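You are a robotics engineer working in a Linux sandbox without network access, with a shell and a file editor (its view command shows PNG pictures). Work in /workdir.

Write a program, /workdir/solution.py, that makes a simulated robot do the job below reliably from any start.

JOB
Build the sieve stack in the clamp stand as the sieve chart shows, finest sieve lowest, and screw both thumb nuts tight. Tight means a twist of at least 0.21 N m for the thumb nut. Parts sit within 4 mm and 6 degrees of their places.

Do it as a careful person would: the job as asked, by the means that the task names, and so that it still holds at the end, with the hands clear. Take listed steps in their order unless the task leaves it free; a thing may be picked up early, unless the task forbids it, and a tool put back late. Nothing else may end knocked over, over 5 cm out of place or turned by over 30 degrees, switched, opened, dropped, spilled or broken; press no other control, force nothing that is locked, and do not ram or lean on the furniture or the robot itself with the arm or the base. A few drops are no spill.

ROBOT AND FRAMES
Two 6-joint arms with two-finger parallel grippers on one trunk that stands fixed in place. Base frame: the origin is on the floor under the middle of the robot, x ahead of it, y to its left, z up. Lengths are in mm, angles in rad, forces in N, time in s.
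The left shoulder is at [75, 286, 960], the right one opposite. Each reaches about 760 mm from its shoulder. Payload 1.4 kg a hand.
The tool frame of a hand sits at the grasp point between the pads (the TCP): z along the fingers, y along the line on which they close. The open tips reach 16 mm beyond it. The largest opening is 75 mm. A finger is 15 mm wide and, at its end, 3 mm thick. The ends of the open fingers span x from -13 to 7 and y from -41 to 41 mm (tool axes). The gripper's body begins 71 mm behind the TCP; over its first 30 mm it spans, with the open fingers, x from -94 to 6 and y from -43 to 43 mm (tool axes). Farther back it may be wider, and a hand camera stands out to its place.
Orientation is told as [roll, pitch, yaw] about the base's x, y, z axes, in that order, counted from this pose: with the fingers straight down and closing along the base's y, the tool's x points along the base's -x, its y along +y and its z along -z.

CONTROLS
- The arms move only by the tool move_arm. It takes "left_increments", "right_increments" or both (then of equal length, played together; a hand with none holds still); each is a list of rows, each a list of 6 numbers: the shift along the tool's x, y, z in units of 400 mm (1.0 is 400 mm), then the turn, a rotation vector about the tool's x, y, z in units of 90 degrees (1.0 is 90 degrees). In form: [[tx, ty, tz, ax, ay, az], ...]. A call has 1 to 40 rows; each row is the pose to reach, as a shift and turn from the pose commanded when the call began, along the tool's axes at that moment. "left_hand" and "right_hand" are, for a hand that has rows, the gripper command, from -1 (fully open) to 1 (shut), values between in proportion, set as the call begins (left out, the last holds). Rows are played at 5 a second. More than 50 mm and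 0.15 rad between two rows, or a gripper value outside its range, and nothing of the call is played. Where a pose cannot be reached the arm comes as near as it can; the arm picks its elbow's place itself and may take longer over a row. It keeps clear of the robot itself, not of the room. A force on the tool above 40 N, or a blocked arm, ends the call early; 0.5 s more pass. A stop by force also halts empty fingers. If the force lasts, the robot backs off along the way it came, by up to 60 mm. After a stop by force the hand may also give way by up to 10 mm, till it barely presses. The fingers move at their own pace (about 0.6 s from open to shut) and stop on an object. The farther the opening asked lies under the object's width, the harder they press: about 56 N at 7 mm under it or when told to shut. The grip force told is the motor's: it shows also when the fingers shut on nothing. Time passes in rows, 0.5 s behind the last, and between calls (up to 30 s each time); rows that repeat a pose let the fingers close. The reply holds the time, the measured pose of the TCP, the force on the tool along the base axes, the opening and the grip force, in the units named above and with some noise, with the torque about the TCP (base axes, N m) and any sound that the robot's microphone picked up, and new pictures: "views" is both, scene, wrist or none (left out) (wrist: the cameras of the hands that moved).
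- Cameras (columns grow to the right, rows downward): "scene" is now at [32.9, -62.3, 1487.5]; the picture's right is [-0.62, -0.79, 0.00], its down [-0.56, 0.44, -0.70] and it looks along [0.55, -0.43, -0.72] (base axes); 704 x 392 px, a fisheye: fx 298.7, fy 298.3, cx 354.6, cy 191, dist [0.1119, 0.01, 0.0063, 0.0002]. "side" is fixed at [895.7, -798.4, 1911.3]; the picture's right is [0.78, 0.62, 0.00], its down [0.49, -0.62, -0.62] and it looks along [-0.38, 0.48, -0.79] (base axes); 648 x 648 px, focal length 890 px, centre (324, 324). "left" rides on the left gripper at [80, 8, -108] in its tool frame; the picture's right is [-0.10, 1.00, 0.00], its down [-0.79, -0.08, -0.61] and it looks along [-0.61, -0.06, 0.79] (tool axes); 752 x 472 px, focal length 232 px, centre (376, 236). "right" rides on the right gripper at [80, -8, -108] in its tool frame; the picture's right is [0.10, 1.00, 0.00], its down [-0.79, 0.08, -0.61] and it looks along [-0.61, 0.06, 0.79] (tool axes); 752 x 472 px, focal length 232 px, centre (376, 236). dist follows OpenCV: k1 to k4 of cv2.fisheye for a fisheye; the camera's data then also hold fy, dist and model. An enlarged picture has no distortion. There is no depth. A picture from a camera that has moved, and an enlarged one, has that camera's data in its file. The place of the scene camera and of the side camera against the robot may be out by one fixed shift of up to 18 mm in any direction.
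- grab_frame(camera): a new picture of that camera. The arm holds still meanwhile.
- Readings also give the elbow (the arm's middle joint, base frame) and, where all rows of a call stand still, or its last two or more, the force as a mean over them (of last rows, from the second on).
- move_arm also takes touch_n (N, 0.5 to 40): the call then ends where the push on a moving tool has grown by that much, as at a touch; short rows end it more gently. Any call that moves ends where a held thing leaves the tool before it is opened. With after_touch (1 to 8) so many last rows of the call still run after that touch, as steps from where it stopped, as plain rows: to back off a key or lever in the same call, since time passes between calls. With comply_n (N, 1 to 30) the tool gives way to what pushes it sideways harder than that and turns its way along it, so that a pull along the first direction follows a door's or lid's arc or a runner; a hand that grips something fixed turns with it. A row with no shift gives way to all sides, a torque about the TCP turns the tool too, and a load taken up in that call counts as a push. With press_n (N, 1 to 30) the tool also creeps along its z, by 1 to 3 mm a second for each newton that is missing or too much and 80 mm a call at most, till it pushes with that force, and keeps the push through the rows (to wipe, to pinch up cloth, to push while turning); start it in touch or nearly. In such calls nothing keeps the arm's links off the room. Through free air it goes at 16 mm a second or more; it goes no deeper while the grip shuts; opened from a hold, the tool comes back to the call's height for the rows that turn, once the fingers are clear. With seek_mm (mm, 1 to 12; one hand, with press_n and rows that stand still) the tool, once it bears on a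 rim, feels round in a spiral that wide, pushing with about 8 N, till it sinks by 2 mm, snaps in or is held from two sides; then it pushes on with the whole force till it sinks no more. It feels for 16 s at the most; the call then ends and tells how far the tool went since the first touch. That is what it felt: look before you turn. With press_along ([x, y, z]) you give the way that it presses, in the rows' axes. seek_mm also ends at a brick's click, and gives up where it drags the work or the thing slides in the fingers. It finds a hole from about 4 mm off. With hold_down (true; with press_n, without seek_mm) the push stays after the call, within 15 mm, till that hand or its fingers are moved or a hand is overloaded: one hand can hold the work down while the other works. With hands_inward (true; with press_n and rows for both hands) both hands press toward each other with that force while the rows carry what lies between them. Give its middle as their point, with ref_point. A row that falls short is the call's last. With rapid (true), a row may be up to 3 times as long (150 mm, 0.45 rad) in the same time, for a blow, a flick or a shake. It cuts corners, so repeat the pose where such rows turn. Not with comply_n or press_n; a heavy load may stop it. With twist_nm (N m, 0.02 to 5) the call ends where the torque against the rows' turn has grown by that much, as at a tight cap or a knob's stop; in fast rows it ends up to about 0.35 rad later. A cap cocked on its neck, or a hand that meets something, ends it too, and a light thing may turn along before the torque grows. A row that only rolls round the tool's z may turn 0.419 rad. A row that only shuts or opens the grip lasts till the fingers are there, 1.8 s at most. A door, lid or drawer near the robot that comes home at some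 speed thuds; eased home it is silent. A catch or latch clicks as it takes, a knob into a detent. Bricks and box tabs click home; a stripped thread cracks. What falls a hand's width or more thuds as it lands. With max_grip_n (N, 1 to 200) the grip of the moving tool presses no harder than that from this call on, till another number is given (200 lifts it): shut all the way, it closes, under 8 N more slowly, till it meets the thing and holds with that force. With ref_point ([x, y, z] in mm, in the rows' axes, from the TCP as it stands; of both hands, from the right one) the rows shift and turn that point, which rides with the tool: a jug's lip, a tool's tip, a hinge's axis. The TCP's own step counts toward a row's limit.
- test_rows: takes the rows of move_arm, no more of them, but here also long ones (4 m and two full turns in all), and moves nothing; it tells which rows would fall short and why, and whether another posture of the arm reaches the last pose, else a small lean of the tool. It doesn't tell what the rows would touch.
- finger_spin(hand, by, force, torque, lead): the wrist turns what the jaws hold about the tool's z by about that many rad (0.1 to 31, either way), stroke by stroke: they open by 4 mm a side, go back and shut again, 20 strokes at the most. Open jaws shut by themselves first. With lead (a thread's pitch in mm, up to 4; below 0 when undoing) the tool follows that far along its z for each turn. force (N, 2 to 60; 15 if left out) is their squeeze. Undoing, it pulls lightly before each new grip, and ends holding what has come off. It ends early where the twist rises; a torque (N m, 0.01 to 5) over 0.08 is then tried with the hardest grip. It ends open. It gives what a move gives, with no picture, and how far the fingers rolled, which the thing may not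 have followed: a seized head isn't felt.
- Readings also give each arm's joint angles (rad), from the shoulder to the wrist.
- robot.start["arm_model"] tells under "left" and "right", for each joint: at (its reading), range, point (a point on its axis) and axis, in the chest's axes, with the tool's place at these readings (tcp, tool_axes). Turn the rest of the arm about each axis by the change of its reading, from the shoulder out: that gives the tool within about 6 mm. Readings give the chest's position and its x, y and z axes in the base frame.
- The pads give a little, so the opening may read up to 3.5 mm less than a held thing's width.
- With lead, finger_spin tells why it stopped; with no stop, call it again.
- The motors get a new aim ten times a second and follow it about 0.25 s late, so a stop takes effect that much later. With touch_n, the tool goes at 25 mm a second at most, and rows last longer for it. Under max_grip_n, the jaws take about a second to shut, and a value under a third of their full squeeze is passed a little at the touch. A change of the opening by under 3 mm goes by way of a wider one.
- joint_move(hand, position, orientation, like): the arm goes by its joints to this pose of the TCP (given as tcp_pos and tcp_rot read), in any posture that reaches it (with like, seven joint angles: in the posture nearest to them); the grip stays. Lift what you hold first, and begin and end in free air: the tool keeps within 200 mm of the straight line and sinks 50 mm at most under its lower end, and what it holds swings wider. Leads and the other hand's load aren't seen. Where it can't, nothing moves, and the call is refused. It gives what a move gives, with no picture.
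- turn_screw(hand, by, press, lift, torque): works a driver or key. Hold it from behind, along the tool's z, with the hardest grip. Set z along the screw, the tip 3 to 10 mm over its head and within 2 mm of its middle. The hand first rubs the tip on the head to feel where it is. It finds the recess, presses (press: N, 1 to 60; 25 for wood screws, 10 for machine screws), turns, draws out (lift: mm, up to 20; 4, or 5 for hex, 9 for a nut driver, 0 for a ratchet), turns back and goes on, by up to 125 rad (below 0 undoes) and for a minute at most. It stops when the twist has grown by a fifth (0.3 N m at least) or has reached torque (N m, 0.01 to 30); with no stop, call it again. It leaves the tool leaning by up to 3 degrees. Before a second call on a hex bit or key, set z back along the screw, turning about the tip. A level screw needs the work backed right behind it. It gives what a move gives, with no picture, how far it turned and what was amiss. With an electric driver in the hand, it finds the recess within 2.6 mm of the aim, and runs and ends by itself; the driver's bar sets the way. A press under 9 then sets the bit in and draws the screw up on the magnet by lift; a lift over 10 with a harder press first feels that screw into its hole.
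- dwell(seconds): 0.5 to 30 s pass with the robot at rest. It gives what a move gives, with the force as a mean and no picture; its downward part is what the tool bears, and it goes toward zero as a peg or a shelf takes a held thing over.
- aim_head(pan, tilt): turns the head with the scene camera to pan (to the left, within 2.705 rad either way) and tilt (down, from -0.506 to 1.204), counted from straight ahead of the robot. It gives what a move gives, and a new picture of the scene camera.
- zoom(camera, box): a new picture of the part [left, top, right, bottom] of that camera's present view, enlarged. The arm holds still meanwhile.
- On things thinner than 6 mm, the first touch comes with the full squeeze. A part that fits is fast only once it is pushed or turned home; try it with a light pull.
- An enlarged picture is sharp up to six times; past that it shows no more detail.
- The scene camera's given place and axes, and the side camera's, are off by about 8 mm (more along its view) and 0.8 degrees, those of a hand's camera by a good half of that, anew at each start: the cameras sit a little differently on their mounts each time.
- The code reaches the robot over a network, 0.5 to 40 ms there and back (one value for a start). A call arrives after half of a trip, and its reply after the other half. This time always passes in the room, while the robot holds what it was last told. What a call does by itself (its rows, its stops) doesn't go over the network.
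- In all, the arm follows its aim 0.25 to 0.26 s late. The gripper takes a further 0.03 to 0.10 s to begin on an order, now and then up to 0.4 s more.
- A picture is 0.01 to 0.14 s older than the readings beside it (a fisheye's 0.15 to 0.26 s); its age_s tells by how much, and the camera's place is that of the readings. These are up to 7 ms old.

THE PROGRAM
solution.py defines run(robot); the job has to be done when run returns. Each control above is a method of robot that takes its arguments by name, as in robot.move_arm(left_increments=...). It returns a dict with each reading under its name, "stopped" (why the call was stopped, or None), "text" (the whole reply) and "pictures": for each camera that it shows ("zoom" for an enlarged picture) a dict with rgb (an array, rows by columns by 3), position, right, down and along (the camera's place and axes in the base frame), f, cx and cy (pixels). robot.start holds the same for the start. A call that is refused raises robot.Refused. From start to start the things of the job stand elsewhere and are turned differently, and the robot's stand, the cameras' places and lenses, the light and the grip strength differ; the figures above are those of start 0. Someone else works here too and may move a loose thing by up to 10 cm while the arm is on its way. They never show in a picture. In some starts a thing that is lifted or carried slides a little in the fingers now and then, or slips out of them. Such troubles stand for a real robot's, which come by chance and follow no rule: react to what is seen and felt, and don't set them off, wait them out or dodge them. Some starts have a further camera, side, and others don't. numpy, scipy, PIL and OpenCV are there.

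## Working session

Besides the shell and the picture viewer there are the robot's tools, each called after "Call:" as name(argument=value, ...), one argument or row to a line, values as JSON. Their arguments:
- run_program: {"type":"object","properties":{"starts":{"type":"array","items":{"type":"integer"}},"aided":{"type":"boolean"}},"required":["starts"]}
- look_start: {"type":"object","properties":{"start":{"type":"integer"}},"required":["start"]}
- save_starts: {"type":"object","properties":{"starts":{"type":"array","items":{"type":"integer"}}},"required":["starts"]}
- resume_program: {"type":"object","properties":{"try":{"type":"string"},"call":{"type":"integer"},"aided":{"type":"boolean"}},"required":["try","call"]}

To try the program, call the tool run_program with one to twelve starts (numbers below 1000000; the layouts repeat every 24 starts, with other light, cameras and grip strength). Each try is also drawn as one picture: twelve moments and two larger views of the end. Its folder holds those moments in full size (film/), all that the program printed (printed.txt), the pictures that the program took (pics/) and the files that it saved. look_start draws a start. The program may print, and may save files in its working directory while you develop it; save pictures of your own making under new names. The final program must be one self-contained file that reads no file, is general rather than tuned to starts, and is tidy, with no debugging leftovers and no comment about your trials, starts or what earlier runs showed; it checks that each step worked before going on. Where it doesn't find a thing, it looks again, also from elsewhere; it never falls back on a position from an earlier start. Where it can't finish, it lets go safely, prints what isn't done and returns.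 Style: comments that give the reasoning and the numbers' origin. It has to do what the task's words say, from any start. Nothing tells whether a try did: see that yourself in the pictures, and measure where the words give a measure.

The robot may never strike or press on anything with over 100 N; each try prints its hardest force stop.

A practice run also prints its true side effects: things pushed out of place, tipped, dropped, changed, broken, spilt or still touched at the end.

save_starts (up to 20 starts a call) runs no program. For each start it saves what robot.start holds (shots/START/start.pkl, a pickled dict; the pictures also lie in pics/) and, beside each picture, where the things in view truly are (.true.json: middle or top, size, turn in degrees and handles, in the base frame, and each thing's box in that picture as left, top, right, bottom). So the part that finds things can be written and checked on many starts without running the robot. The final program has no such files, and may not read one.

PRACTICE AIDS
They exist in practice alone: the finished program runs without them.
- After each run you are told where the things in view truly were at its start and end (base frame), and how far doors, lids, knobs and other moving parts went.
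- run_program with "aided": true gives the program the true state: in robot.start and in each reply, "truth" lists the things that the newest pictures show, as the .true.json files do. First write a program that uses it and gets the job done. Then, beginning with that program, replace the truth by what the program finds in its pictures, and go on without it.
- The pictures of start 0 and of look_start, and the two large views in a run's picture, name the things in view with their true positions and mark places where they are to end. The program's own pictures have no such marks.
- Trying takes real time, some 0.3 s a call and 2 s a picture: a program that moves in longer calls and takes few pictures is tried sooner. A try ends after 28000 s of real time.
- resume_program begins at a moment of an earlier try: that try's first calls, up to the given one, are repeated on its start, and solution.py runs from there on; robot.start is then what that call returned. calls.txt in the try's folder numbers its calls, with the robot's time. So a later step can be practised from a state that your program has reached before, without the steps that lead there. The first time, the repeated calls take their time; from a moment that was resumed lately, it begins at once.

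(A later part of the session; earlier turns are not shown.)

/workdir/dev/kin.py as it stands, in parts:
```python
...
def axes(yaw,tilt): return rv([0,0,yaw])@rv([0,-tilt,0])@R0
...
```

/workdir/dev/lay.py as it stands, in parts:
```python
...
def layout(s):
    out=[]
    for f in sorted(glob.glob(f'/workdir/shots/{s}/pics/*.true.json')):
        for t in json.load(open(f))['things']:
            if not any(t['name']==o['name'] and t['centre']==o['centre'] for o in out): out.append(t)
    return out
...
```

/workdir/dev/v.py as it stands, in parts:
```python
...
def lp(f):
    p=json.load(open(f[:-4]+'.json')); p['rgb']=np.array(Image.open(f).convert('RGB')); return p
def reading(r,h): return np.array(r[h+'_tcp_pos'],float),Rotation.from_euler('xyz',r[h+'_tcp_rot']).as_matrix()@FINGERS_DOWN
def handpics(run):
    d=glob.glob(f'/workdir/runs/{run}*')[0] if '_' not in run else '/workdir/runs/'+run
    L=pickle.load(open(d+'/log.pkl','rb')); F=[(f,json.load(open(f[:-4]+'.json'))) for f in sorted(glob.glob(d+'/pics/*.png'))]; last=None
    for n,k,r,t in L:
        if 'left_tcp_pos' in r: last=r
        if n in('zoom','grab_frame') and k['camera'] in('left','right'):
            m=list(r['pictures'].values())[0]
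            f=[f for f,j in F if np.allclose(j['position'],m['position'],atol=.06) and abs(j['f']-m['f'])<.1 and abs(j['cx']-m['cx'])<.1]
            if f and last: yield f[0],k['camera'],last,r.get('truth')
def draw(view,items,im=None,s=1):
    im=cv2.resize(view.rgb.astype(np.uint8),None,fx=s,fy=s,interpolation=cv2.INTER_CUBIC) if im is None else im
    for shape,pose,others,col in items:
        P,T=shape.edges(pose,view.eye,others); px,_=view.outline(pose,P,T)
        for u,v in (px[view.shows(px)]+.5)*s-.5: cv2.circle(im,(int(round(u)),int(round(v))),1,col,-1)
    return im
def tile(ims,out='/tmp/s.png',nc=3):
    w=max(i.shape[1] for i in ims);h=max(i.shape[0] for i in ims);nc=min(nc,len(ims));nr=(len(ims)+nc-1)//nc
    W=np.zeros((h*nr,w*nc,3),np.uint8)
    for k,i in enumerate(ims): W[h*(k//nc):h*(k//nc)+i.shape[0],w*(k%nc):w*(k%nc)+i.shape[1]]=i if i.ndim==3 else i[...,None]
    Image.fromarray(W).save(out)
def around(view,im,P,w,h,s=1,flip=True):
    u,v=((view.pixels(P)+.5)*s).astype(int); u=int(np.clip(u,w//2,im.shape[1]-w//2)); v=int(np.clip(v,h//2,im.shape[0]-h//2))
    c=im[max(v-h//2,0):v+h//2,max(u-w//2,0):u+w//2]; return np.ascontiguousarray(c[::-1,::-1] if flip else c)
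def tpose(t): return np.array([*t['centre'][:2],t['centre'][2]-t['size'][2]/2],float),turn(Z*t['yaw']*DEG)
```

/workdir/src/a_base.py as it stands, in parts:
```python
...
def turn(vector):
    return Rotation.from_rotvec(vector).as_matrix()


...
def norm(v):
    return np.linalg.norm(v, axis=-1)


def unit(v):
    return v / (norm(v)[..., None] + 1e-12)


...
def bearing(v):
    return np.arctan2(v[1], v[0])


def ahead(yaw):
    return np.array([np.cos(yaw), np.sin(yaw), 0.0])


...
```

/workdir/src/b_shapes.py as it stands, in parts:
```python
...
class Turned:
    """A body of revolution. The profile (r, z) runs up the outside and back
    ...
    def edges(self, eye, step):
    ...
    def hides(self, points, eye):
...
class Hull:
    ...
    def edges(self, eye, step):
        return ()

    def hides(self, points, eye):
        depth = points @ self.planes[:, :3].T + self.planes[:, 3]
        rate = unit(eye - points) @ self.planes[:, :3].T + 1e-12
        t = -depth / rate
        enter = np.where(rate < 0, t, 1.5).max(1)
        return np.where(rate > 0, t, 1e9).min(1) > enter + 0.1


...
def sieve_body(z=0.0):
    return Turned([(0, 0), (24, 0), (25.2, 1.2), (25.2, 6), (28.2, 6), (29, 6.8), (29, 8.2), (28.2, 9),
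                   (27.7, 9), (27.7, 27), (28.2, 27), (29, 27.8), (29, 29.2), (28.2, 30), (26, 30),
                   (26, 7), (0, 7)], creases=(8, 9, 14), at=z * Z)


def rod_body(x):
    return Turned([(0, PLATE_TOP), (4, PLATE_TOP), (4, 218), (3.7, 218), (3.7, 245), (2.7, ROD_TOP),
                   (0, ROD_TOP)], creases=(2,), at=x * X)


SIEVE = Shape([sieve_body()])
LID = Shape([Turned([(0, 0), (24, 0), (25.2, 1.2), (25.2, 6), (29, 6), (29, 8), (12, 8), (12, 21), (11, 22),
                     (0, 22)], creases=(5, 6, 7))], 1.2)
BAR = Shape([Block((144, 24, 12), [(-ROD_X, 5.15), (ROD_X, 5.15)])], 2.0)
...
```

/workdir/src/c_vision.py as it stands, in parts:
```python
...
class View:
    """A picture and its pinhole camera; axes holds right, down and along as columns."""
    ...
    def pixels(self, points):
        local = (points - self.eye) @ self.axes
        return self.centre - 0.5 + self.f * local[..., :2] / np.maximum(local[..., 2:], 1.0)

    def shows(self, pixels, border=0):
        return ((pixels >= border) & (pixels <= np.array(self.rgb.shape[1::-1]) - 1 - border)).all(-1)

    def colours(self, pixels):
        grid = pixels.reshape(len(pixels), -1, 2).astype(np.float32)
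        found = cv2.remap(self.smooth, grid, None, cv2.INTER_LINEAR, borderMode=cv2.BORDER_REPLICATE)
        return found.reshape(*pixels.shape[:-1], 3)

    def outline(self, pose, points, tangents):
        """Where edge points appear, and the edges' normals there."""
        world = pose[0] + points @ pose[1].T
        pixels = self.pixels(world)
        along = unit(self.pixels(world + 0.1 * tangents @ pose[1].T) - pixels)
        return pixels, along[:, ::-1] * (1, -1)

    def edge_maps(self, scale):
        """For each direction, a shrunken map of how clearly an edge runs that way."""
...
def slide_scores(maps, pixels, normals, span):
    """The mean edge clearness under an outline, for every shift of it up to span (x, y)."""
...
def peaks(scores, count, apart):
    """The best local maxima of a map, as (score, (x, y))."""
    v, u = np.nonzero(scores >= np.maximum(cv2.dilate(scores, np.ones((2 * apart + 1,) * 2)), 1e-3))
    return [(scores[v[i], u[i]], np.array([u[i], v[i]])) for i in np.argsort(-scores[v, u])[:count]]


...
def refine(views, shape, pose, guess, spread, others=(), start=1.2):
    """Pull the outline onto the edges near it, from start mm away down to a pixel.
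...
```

View /tmp/s.png

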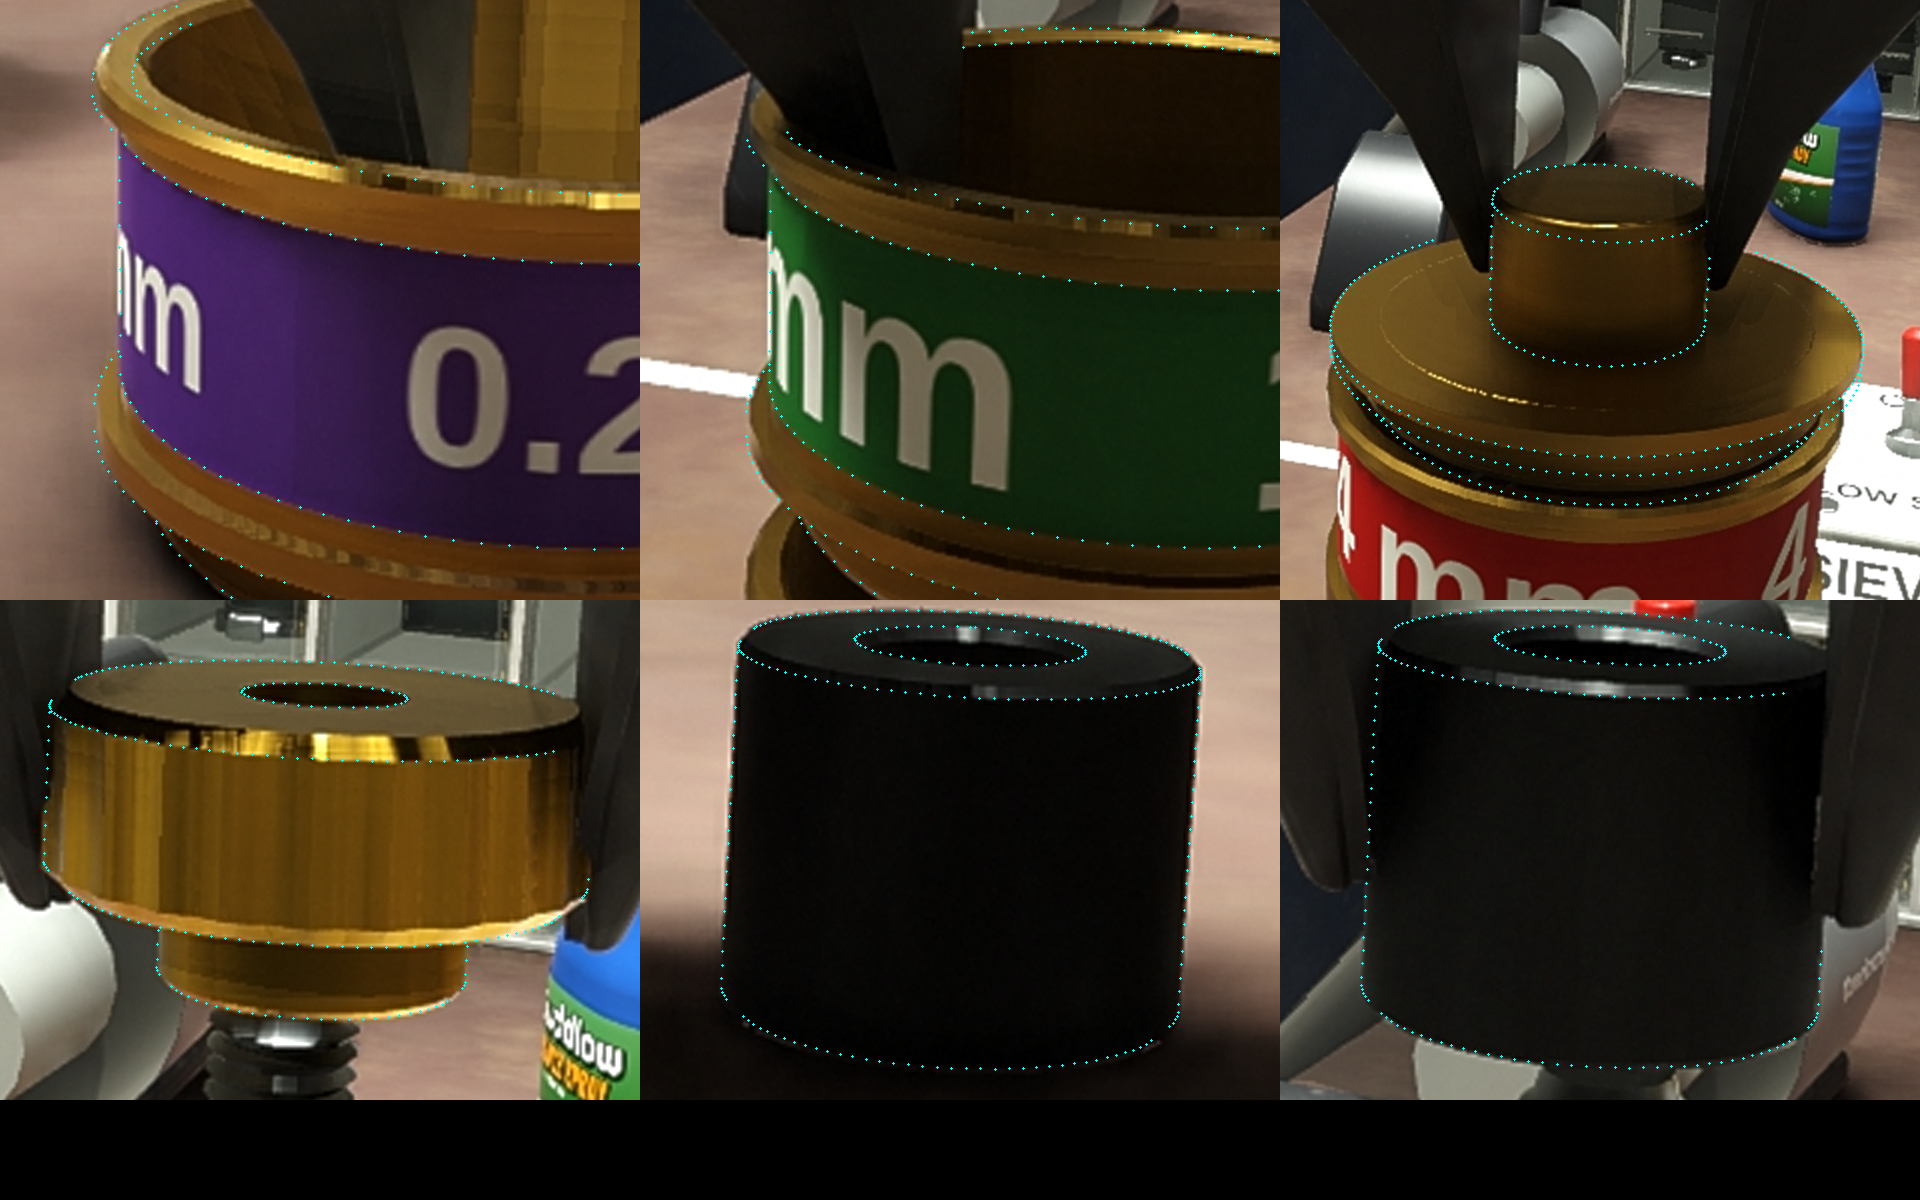

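```bash
cd /workdir; python3 - <<'E'
import re
s=open('src/b_shapes.py').read()
a=s.index('    return Turned([(0, 0), (24, 0), (25.2, 1.2), (25.2, 6), (28.2'); b=s.index('def rod_body')
s=s[:a]+'''    return Turned([(0, 0), (23.7, 0), (25.8, 2.2), (25.8, 6), (28, 6), (29, 6.7), (29, 7.9), (27.4, 9.1),
                   (27.4, 10.4), (27.4, 26.3), (29, 28.2), (29, 29), (28.4, 30), (27.2, 30), (26.5, 29.3),
                   (26.5, 7), (0, 7)], creases=(8, 9, 14), at=z * Z)


'''+s[b:]
s=s.replace("[(0, 0), (24, 0), (25.2, 1.2), (25.2, 6), (29, 6), (29, 8), (12, 8), (12, 21), (11, 22),\n                     (0, 22)]","[(0, 0), (24, 0), (25.8, 2.2), (25.8, 6), (29, 6), (29, 8), (12, 8), (12, 21.2),\n                     (11.2, 22), (0, 22)]")
open('src/b_shapes.py','w').write(s)
E
cat > /tmp/t3.py <<'E'
exec(open('/workdir/dev/v.py').read())
def plan_view(tiles,table):
    eye=tiles[0].eye; k=1.6
    x0,x1,y0,y1=240,720,-620,420
    u,v=np.meshgrid(np.arange(int((y1-y0)*k)),np.arange(int((x1-x0)*k)))
    P=np.stack([x1-(v+.5)/k,y1-(u+.5)/k,0*u+table],-1).astype(np.float32)
    tot,wt=0,1e-6
    for t in tiles:
        px=t.pixels(P); w=np.clip(np.minimum(px,np.array(t.rgb.shape[1::-1])-px).min(-1),0,60)[...,None]
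        tot=tot+w*cv2.remap(t.rgb,px.astype(np.float32),None,cv2.INTER_LINEAR); wt=wt+w
    return View((tot/wt).astype(np.uint8),eye,np.c_[-Y,-X,-Z],k*(eye[2]-table),(k*(y1-eye[1]),k*(x1-eye[0])))
ims=[]
for s in (1,3,12,22):
    F=sorted(glob.glob(f'runs/014_start{s}/pics/*zoom.png'))[2:]
    t0=time.time(); T=[View.of(lp(f)) for f in F]; v=plan_view(T,775); print(time.time()-t0,[round(t.f) for t in T],T[0].centre,T[0].eye)
    ims.append(cv2.resize(v.rgb,None,fx=.58,fy=.58,interpolation=cv2.INTER_AREA))
tile(ims,nc=2)
E
python3 /tmp/t3.py
```

```text
1.0120608806610107 [1309, 1525, 1506, 1295, 1396, 1552, 1545, 1380] [1007.9   36.4] [  42.6  -10.6 1473.2]
0.8647735118865967 [1309, 1522, 1508, 1298, 1396, 1552, 1545, 1380] [1007.9   36.4] [  42.7  -10.7 1473.3]
0.8449282646179199 [1309, 1522, 1508, 1298, 1396, 1552, 1545, 1380] [1007.9   36.4] [  42.7  -10.8 1473.3]
0.8495330810546875 [1309, 1522, 1506, 1295, 1396, 1552, 1543, 1380] [1007.9   36.4] [  42.7  -10.7 1473.3]
```

View /tmp/s.png

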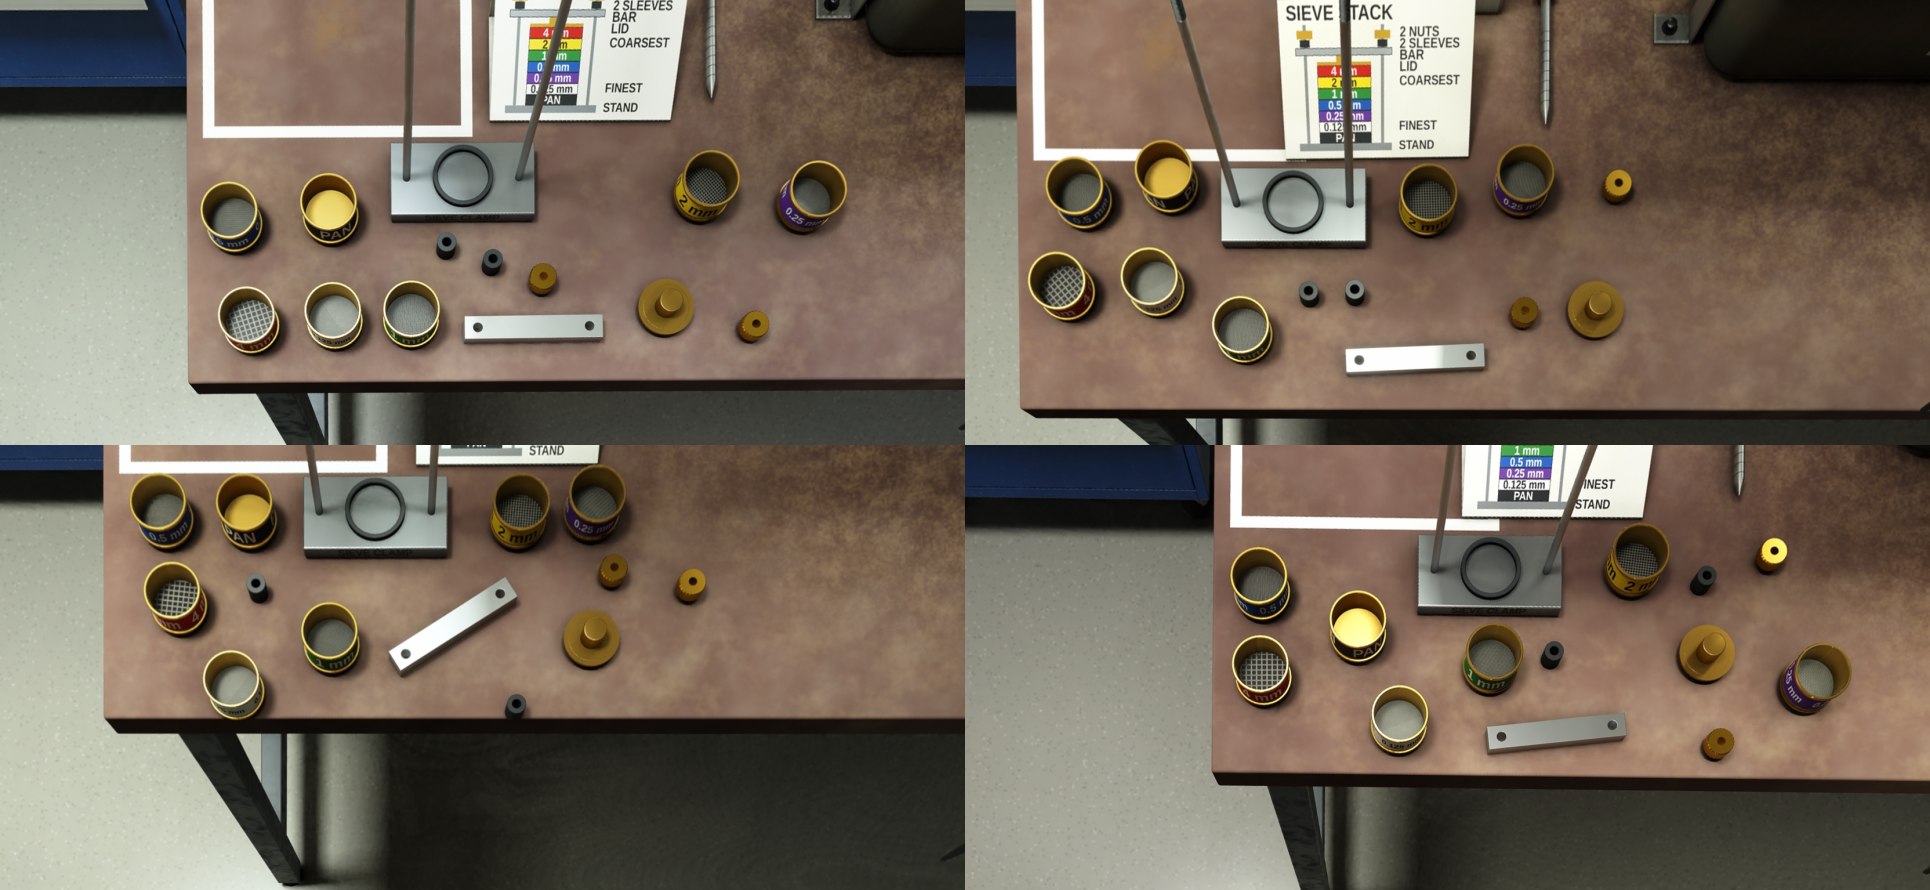

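```bash
cd /workdir; cat > src/d_survey.py <<'E'
# ---------------------------------------------------------------------------
# Finding the parts with the head camera.
# ---------------------------------------------------------------------------

BENCH_AREA = (240, 720, -620, 420)  # x and y limits: what the arms can reach of a bench ahead
BENCH_HEIGHTS = np.arange(690, 871, 15)  # 15 changes a rim's size in the picture by 2 %

# The chart's order from the bottom up, and the colour of each label band in the shade.
BANDS = {"pan": (20, 19, 17), "0.125 mm sieve": (115, 108, 96), "0.25 mm sieve": (58, 28, 76),
         "0.5 mm sieve": (17, 42, 84), "1 mm sieve": (20, 70, 24), "2 mm sieve": (125, 92, 12),
         "4 mm sieve": (100, 18, 15)}

# For each shape: its name, how many there are, the height of the face by which
# it is spotted from above, and the turn after which it looks the same again.
KINDS = {SIEVE: ("sieve", 7, 29, 0), STAND: ("stand", 1, 16, np.pi), BAR: ("bar", 1, 12, np.pi),
         LID: ("lid", 1, 8, 0), NUT: ("nut", 2, 15, 0), SLEEVE: ("sleeve", 2, 16, 0)}


class Part:
    def __init__(self, name, shape, pose):
        self.name, self.shape, self.pose = name, shape, pose


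def fisheye_pixel(picture, point):
    x, y, z = ((point - picture["position"]) @ picture[k] for k in ("right", "down", "along"))
    angle = np.arctan2(np.hypot(x, y), z)
    angle *= 1 + sum(k * angle ** (2 * i + 2) for i, k in enumerate(picture["dist"]))
    return np.array([picture["cx"], picture["cy"]]) + picture["f"] * angle * unit(np.array([x, y]))


def plan_view(tiles, height):
    """Join pictures from one eye into one that looks straight down, at 1.6 px a mm
    on the given level. In it every level circle is a true circle."""
    k, eye, (x0, x1, y0, y1) = 1.6, tiles[0].eye, BENCH_AREA
    size = int(k * (y1 - y0)), int(k * (x1 - x0))
    u, v = np.meshgrid(np.linspace(0, size[0], 3), np.linspace(0, size[1], 3))
    marks = np.stack([x1 - (v + 0.5) / k, y1 - (u + 0.5) / k, 0 * u + height], -1).reshape(-1, 3)
    total = 0
    for tile in tiles:
        rows, columns = (np.minimum(np.arange(n), np.arange(n)[::-1]) for n in tile.rgb.shape[:2])
        fade = np.minimum(np.minimum.outer(rows, columns), 60).astype(np.float32)[..., None]
        warp = cv2.findHomography(tile.pixels(marks), np.c_[u.ravel(), v.ravel()])[0]
        total = total + cv2.warpPerspective(np.dstack([tile.rgb * fade, fade]), warp, size)
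    return View(total[..., :3] / (total[..., 3:] + 1e-6), eye, np.c_[-Y, -X, -Z],
                k * (eye[2] - height), (k * (y1 - eye[1]), k * (x1 - eye[0])))


def spot(view, maps, scale, shape, bench, count):
    """Likely poses of a shape on the bench, best first, by its face seen from above."""
    _, _, face, period = KINDS[shape]
    points, tangents = shape.edges((np.zeros(3), LEVEL), 1e4 * Z)
    on_face = np.abs(points[:, 2] - face) < 2.1
    middle = np.array([np.mean(BENCH_AREA[:2]), np.mean(BENCH_AREA[2:]), bench])
    span = np.array(maps[0].shape[::-1]) // 2
    mm = (view.eye[2] - bench - face) / view.f / scale
    found = []
    for yaw in np.arange(0, period + 1e-6, 2 * DEG):
        pixels, normals = view.outline((middle, turn(Z * yaw)), points[on_face][::2], tangents[on_face][::2])
        for score, at in peaks(slide_scores(maps, (pixels + 0.5) * scale - 0.5, normals, span), count, 5):
            found.append((score, (middle + view.axes[:, :2] @ (at - span) * mm, turn(Z * yaw))))
    return sorted(found, key=lambda f: -f[0])[:count]


def surface_colour(view, shape, pose, radius, heights):
    """The middle colour of a round part where it shows at this radius and these heights."""
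    facing = bearing((view.eye - pose[0]) @ pose[1])
    points = pose[0] + np.array([radius * ahead(facing + a) + z * Z
                                 for a in np.linspace(-1.1, 1.1, 25) for z in heights]) @ pose[1].T
    pixels = view.pixels(points)
    pixels = pixels[~shape.hides(pose, points, view.eye) & view.shows(pixels)]
    return np.median(view.colours(pixels), 0) if len(pixels) else np.full(3, 128.0)


def band_mismatch(view, pose):
    """How unlike each of the chart's colours a sieve's band is; hue counts more than brightness."""
    colour = surface_colour(view, SIEVE, pose, 27.4, (11.5, 12.5, 14, 18, 23, 24.5))
    apart = np.log(colour + 12) - np.log(np.array(list(BANDS.values())) + 12)
    brighter = apart.mean(1)
    return np.hypot(norm(apart - brighter[:, None]), 0.45 * brighter)


def colour_suits(view, shape, pose):
    """Lid and nuts are brass, with far less blue than the bench; sleeves are black."""
    if shape is SLEEVE:
        return surface_colour(view, shape, pose, 10, (5, 8, 11)).max() < 75
    if shape in (LID, NUT):
        red, _, blue = surface_colour(view, shape, pose, *((12, (12, 15, 18)) if shape is LID else (14, (8, 10, 12))))
        return blue < 0.42 * red
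    return True


def find_parts(tiles, bench=None):
    """All parts that stand upright on the bench, and the bench's height."""
    view, scale = plan_view(tiles, bench or BENCH_HEIGHTS.mean()), 0.55
    maps = view.edge_maps(scale)
    if bench is None:
        # The rims' known size tells how far away the bench is.
        rims = max((spot(view, maps, scale, SIEVE, height, 5) for height in BENCH_HEIGHTS),
                   key=lambda rims: sum(score for score, _ in rims))
        bench = np.median([refine([view], SIEVE, pose, pose, (20, 20, 20, 1e-4, 1e-4, 1e-4)).pose[0][2]
                           for _, pose in rims])
    parts = []
    for shape, (name, count, _, period) in KINDS.items():
        spread = (3, 3, 0.1, 1e-4, 1e-4, 1e-4 + 0.01 * period)
        fits = [refine([view], shape, pose, pose, spread) for _, pose in
                spot(view, maps, scale, shape, bench, 5 if period else count + 16)]
        if DEBUG: print(name, [(round(f.support, 2), int(colour_suits(view, shape, f.pose))) for f in sorted(fits, key=lambda fit: -fit.support)][:count + 3])
        for fit in sorted(fits, key=lambda fit: -fit.support):
            free = all(norm(fit.pose[0] - p.pose[0]) > (18 if p.shape in (NUT, SLEEVE, BAR) else 36) for p in parts)
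            if (free and fit.support > 0.4 and colour_suits(view, shape, fit.pose)
                    and sum(p.shape is shape for p in parts) < count):
                parts.append(Part(name, shape, fit.pose))
    sieves = [p for p in parts if p.shape is SIEVE]
    mismatch = np.reshape([band_mismatch(view, p.pose) for p in sieves], (-1, len(BANDS)))
    for i, j in zip(*linear_sum_assignment(mismatch)):
        sieves[i].name = list(BANDS)[j]
        if DEBUG: print(sieves[i].name, surface_colour(view, SIEVE, sieves[i].pose, 27.4, (11.5, 12.5, 14, 18, 23, 24.5)).round(), np.sort(mismatch[i])[:2], end='; ')
    return parts, bench


DEBUG = False
E
cat > dev/tsurvey.py <<'E'
exec(open('/workdir/dev/v.py').read())
sys.path.insert(0,'/workdir/dev'); from lay import layout
np.set_printoptions(legacy='1.25')
ims=[]
for s in (1,3,5,7,9,12,14,17,18,22):
    DEBUG=s in(1,12)
    F=sorted(glob.glob(f'runs/014_start{s}/pics/*zoom.png'))[2:]
    t0=time.time(); T=[View.of(lp(f)) for f in F]; parts,b=find_parts(T); dt=time.time()-t0
    TT=pickle.load(open(f'runs/014_start{s}/log.pkl','rb'))[-1][2]['truth']; TT=TT+[t for t in layout(s) if t['name']=='clamp stand']
    names=list(BANDS)+['lid','bar','sleeve','sleeve','nut','nut','stand']; E=[];bad=[]
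    for t,n in zip(TT,names):
        c=[p.pose[0]-tpose(t)[0] for p in parts if p.name==n]
        if c and min(map(norm,c))<45: E.append(min(c,key=norm))
        else: bad.append(n)
    print('\n'*DEBUG,s,len(parts),round(b,1),'err',np.mean(E,0),np.abs(E-np.mean(E,0)).max(0),bad,[round(bearing(p.pose[1][:,0])/DEG,1) for p in parts if p.shape is STAND],round(dt,1))
    if s in(1,12):
        v=plan_view(T,b); im=draw(v,[(p.shape,p.pose,(),(0,255,255)) for p in parts],s=2); ims.append(around(v,im,[p for p in parts if p.shape is STAND][0].pose[0]-[40,50,0],900,760,2,False))
tile(ims,nc=2)
E
python3 dev/tsurvey.py
```

```text
sieve [(0.76, 1), (0.75, 1), (0.74, 1), (0.73, 1), (0.71, 1), (0.67, 1), (0.63, 1), (0.47, 1), (0.45, 1), (0.42, 1)]
stand [(0.61, 1), (0.6, 1), (0.6, 1), (0.6, 1)]
bar [(0.78, 1), (0.78, 1), (0.42, 1), (0.34, 1)]
lid [(0.68, 1), (0.55, 0), (0.52, 0), (0.51, 0)]
nut [(0.74, 1), (0.68, 1), (0.55, 0), (0.54, 0), (0.51, 0)]
sleeve [(0.86, 1), (0.78, 1), (0.56, 0), (0.48, 0), (0.39, 0)]
4 mm sieve [72. 37. 19.] [0.55 0.67]; 1 mm sieve [50. 51. 27.] [0.41 0.46]; 0.125 mm sieve [72. 63. 47.] [0.26 0.42]; 0.5 mm sieve [39. 36. 37.] [0.22 0.41]; 2 mm sieve [88. 72. 11.] [0.22 0.95]; pan [33. 26. 15.] [0.29 0.58]; 0.25 mm sieve [52. 28. 69.] [0.07 0.62]; 
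 1 14 785.9 err [-4.09 13.27 10.95] [2.14 1.56 0.43] [] [90.3] 5.9
 3 14 790.9 err [14.74  2.99 16.02] [2.4  2.17 0.43] [] [90.1] 6.0
 5 14 775.2 err [12.52 10.6   0.25] [2.63 1.53 0.43] [] [89.8] 6.0
 7 14 786.8 err [11.17  3.77 11.86] [3.98 4.21 0.42] [] [90.9] 5.9
 9 14 782.1 err [ 7.74 18.85  7.14] [5.2  3.06 0.43] [] [90.8] 6.1
sieve [(0.76, 1), (0.74, 1), (0.73, 1), (0.67, 1), (0.67, 1), (0.66, 1), (0.65, 1), (0.42, 1), (0.34, 1), (0.31, 1)]
stand [(0.6, 1), (0.6, 1), (0.58, 1), (0.58, 1)]
bar [(0.65, 1), (0.65, 1), (0.38, 1), (0.32, 1)]
lid [(0.65, 1), (0.51, 0), (0.49, 0), (0.47, 0)]
nut [(0.71, 1), (0.63, 1), (0.49, 0), (0.48, 0), (0.45, 1)]
sleeve [(0.81, 1), (0.74, 1), (0.46, 1), (0.4, 0), (0.36, 1)]
1 mm sieve [38. 42. 18.] [0.42 0.58]; 0.125 mm sieve [72. 67. 51.] [0.23 0.43]; 4 mm sieve [73. 29. 11.] [0.44 0.67]; 0.5 mm sieve [31. 30. 29.] [0.14 0.47]; 0.25 mm sieve [34. 18. 32.] [0.36 0.37]; pan [37. 25. 11.] [0.48 0.7 ]; 2 mm sieve [59. 37.  5.] [0.41 0.77]; 
 12 14 782.7 err [13.53  4.48  7.74] [1.78 2.8  0.43] [] [88.8] 5.9
 14 14 781.8 err [0.18 0.8  6.85] [6.1  4.42 0.43] [] [89.4] 6.0
 17 14 764.2 err [ 10.83   3.1  -10.72] [3.4  3.13 0.42] [] [90.8] 6.0
 18 14 773.0 err [23.03 -7.45 -1.94] [2.24 2.96 0.43] [] [88.8] 6.1
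 22 14 784.7 err [ 0.09 -0.68  9.77] [4.55 2.25 0.43] [] [89.1] 6.1
```

View /tmp/s.png

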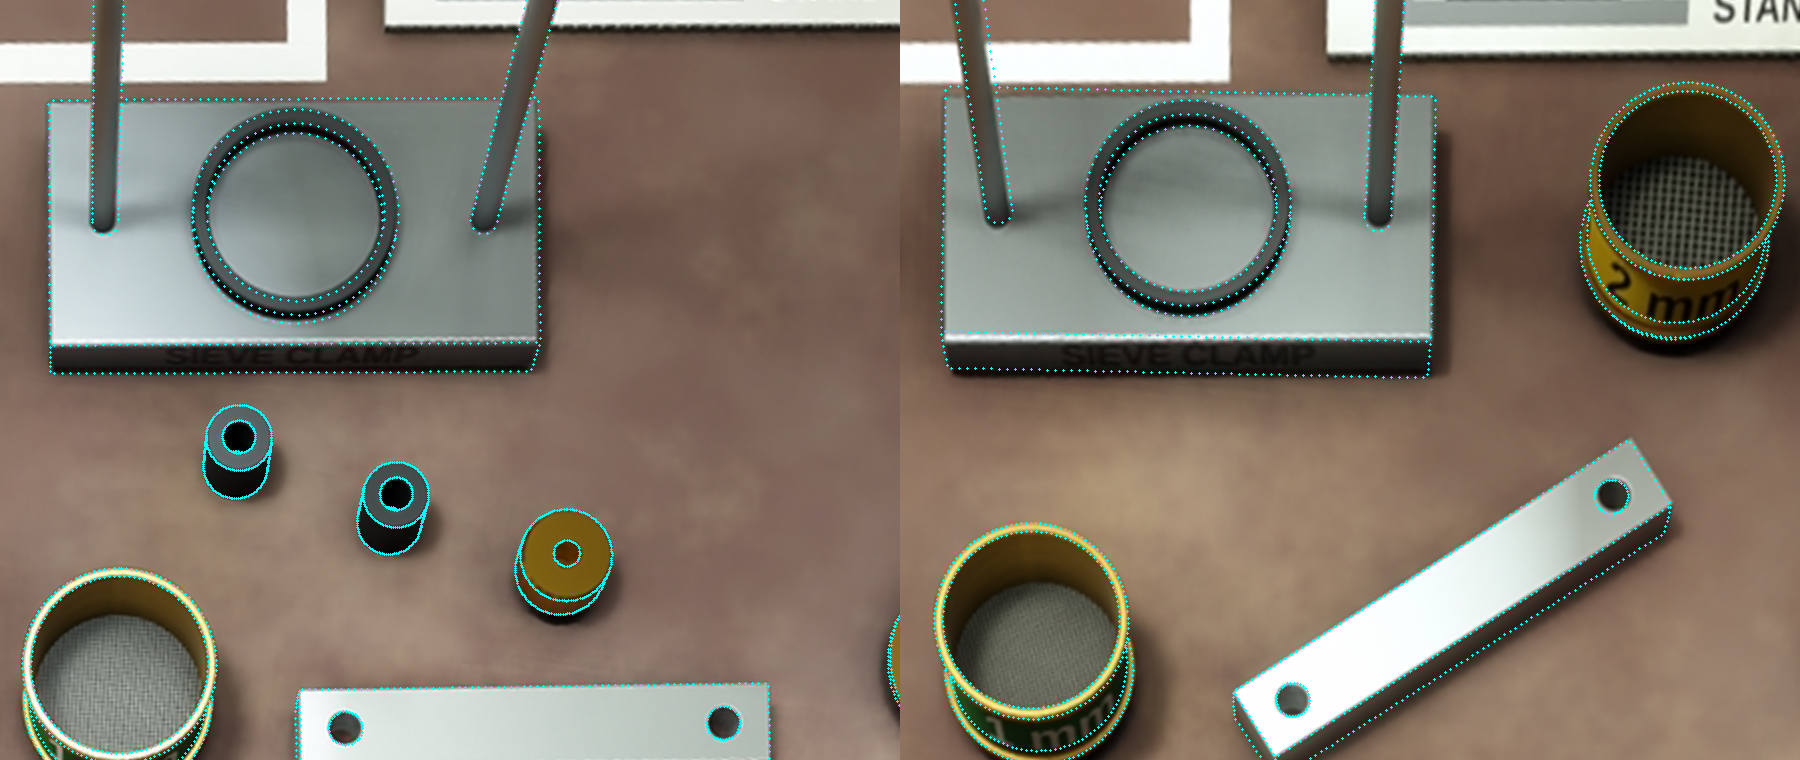

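```bash
cd /workdir; cat > /tmp/t4.py <<'E'
exec(open('/workdir/dev/v.py').read())
np.set_printoptions(legacy='1.25')
def samples(view,pose,hs):
    facing = bearing((view.eye - pose[0]) @ pose[1])
    P = pose[0] + np.array([27.4 * ahead(facing + a) + z * Z for a in np.linspace(-1.0, 1.0, 31) for z in hs]) @ pose[1].T
    px=view.pixels(P); return view.colours(px[~SIEVE.hides(pose,P,view.eye)&view.shows(px)])
out={}
for s in (1,3,5,7,9,12,14,17,18,22):
    T=[View.of(lp(f)) for f in sorted(glob.glob(f'runs/014_start{s}/pics/*zoom.png'))[2:]]; parts,b=find_parts(T); v=plan_view(T,b)
    out[s]=[samples(v,[p for p in parts if p.name==n][0].pose,(13.5,15,17,19,21,22.5)) for n in BANDS]
pickle.dump(out,open('/tmp/bands.pkl','wb'))
E
python3 /tmp/t4.py; cat > /tmp/t5.py <<'E'
exec(open('/workdir/dev/v.py').read())
out=pickle.load(open('/tmp/bands.pkl','rb'))
REF=np.array(list(BANDS.values()),float)
def mm(c):
    a=np.log(c+12)[:,None]-np.log(REF+12); b=a.mean(-1); return np.hypot(norm(a-b[...,None]),.45*b)
for it in range(4):
    REF=np.array([np.median([np.median(o[j][mm(o[j])[:,j]<=np.percentile(mm(o[j])[:,j],40)],0) for o in out.values()],0) for j in range(7)])
print(REF.round().tolist())
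for s,o in out.items():
    M=np.array([np.percentile(mm(c),25,axis=0) for c in o]); d=np.diag(M); sw=M+M.T-d[:,None]-d+9*np.eye(7); print(s,d,'swap margin',sw.min().round(2),np.unravel_index(sw.argmin(),(7,7)),(M.argmin(1)==np.arange(7)).all())
ims=[]
for s in (1,5):
  for f,h,r,T in handpics(f'014_start{s}'):
    v=View.of(lp(f)); tcp=reading(r,h); g=r[h+'_finger_gap']; im=cv2.resize(np.clip(v.rgb*1.6,0,255).astype(np.uint8),None,fx=2,fy=2,interpolation=cv2.INTER_CUBIC)
    for sd in(-1,1):
        P=np.array([(7,g/2+8.7,-4),(7,g/2+3,16),(7,g/2,16),(-3,g/2,16),(-20,g/2,-4)])*(1,sd,1)
        cv2.polylines(im,[((v.pixels(tcp[0]+P@tcp[1].T)+.5)*2).astype(np.int32)],False,(0,255,255),1)
        if s==1: ims.append(around(v,im,tcp[0]+tcp[1]@[0,sd*40,5],400,500,2,False))
tile(ims,nc=4)
E
python3 /tmp/t5.py | sed 's/np.int64//g'
```

```text
[[10.0, 8.0, 6.0], [74.0, 63.0, 48.0], [37.0, 18.0, 54.0], [12.0, 16.0, 27.0], [18.0, 27.0, 11.0], [117.0, 91.0, 10.0], [50.0, 10.0, 6.0]]
1 [0.21 0.06 0.2  0.13 0.24 0.22 0.3 ] swap margin 0.37 ((4), (0)) False
3 [0.06 0.05 0.15 0.15 0.2  0.17 0.11] swap margin 0.4 ((1), (4)) True
5 [0.22 0.12 0.21 0.29 0.27 0.16 0.32] swap margin 0.3 ((4), (1)) False
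7 [0.06 0.06 0.21 0.13 0.18 0.17 0.11] swap margin 0.47 ((4), (1)) True
9 [0.09 0.1  0.13 0.09 0.14 0.13 0.11] swap margin 0.37 ((1), (4)) True
12 [0.05 0.1  0.14 0.06 0.1  0.21 0.18] swap margin 0.46 ((1), (4)) True
14 [0.07 0.1  0.13 0.08 0.16 0.18 0.11] swap margin 0.48 ((1), (4)) True
17 [0.08 0.09 0.12 0.12 0.13 0.41 0.11] swap margin 0.45 ((1), (0)) True
18 [0.09 0.09 0.15 0.13 0.14 0.22 0.1 ] swap margin 0.48 ((1), (4)) True
22 [0.28 0.08 0.14 0.09 0.16 0.17 0.13] swap margin 0.31 ((0), (1)) False
```

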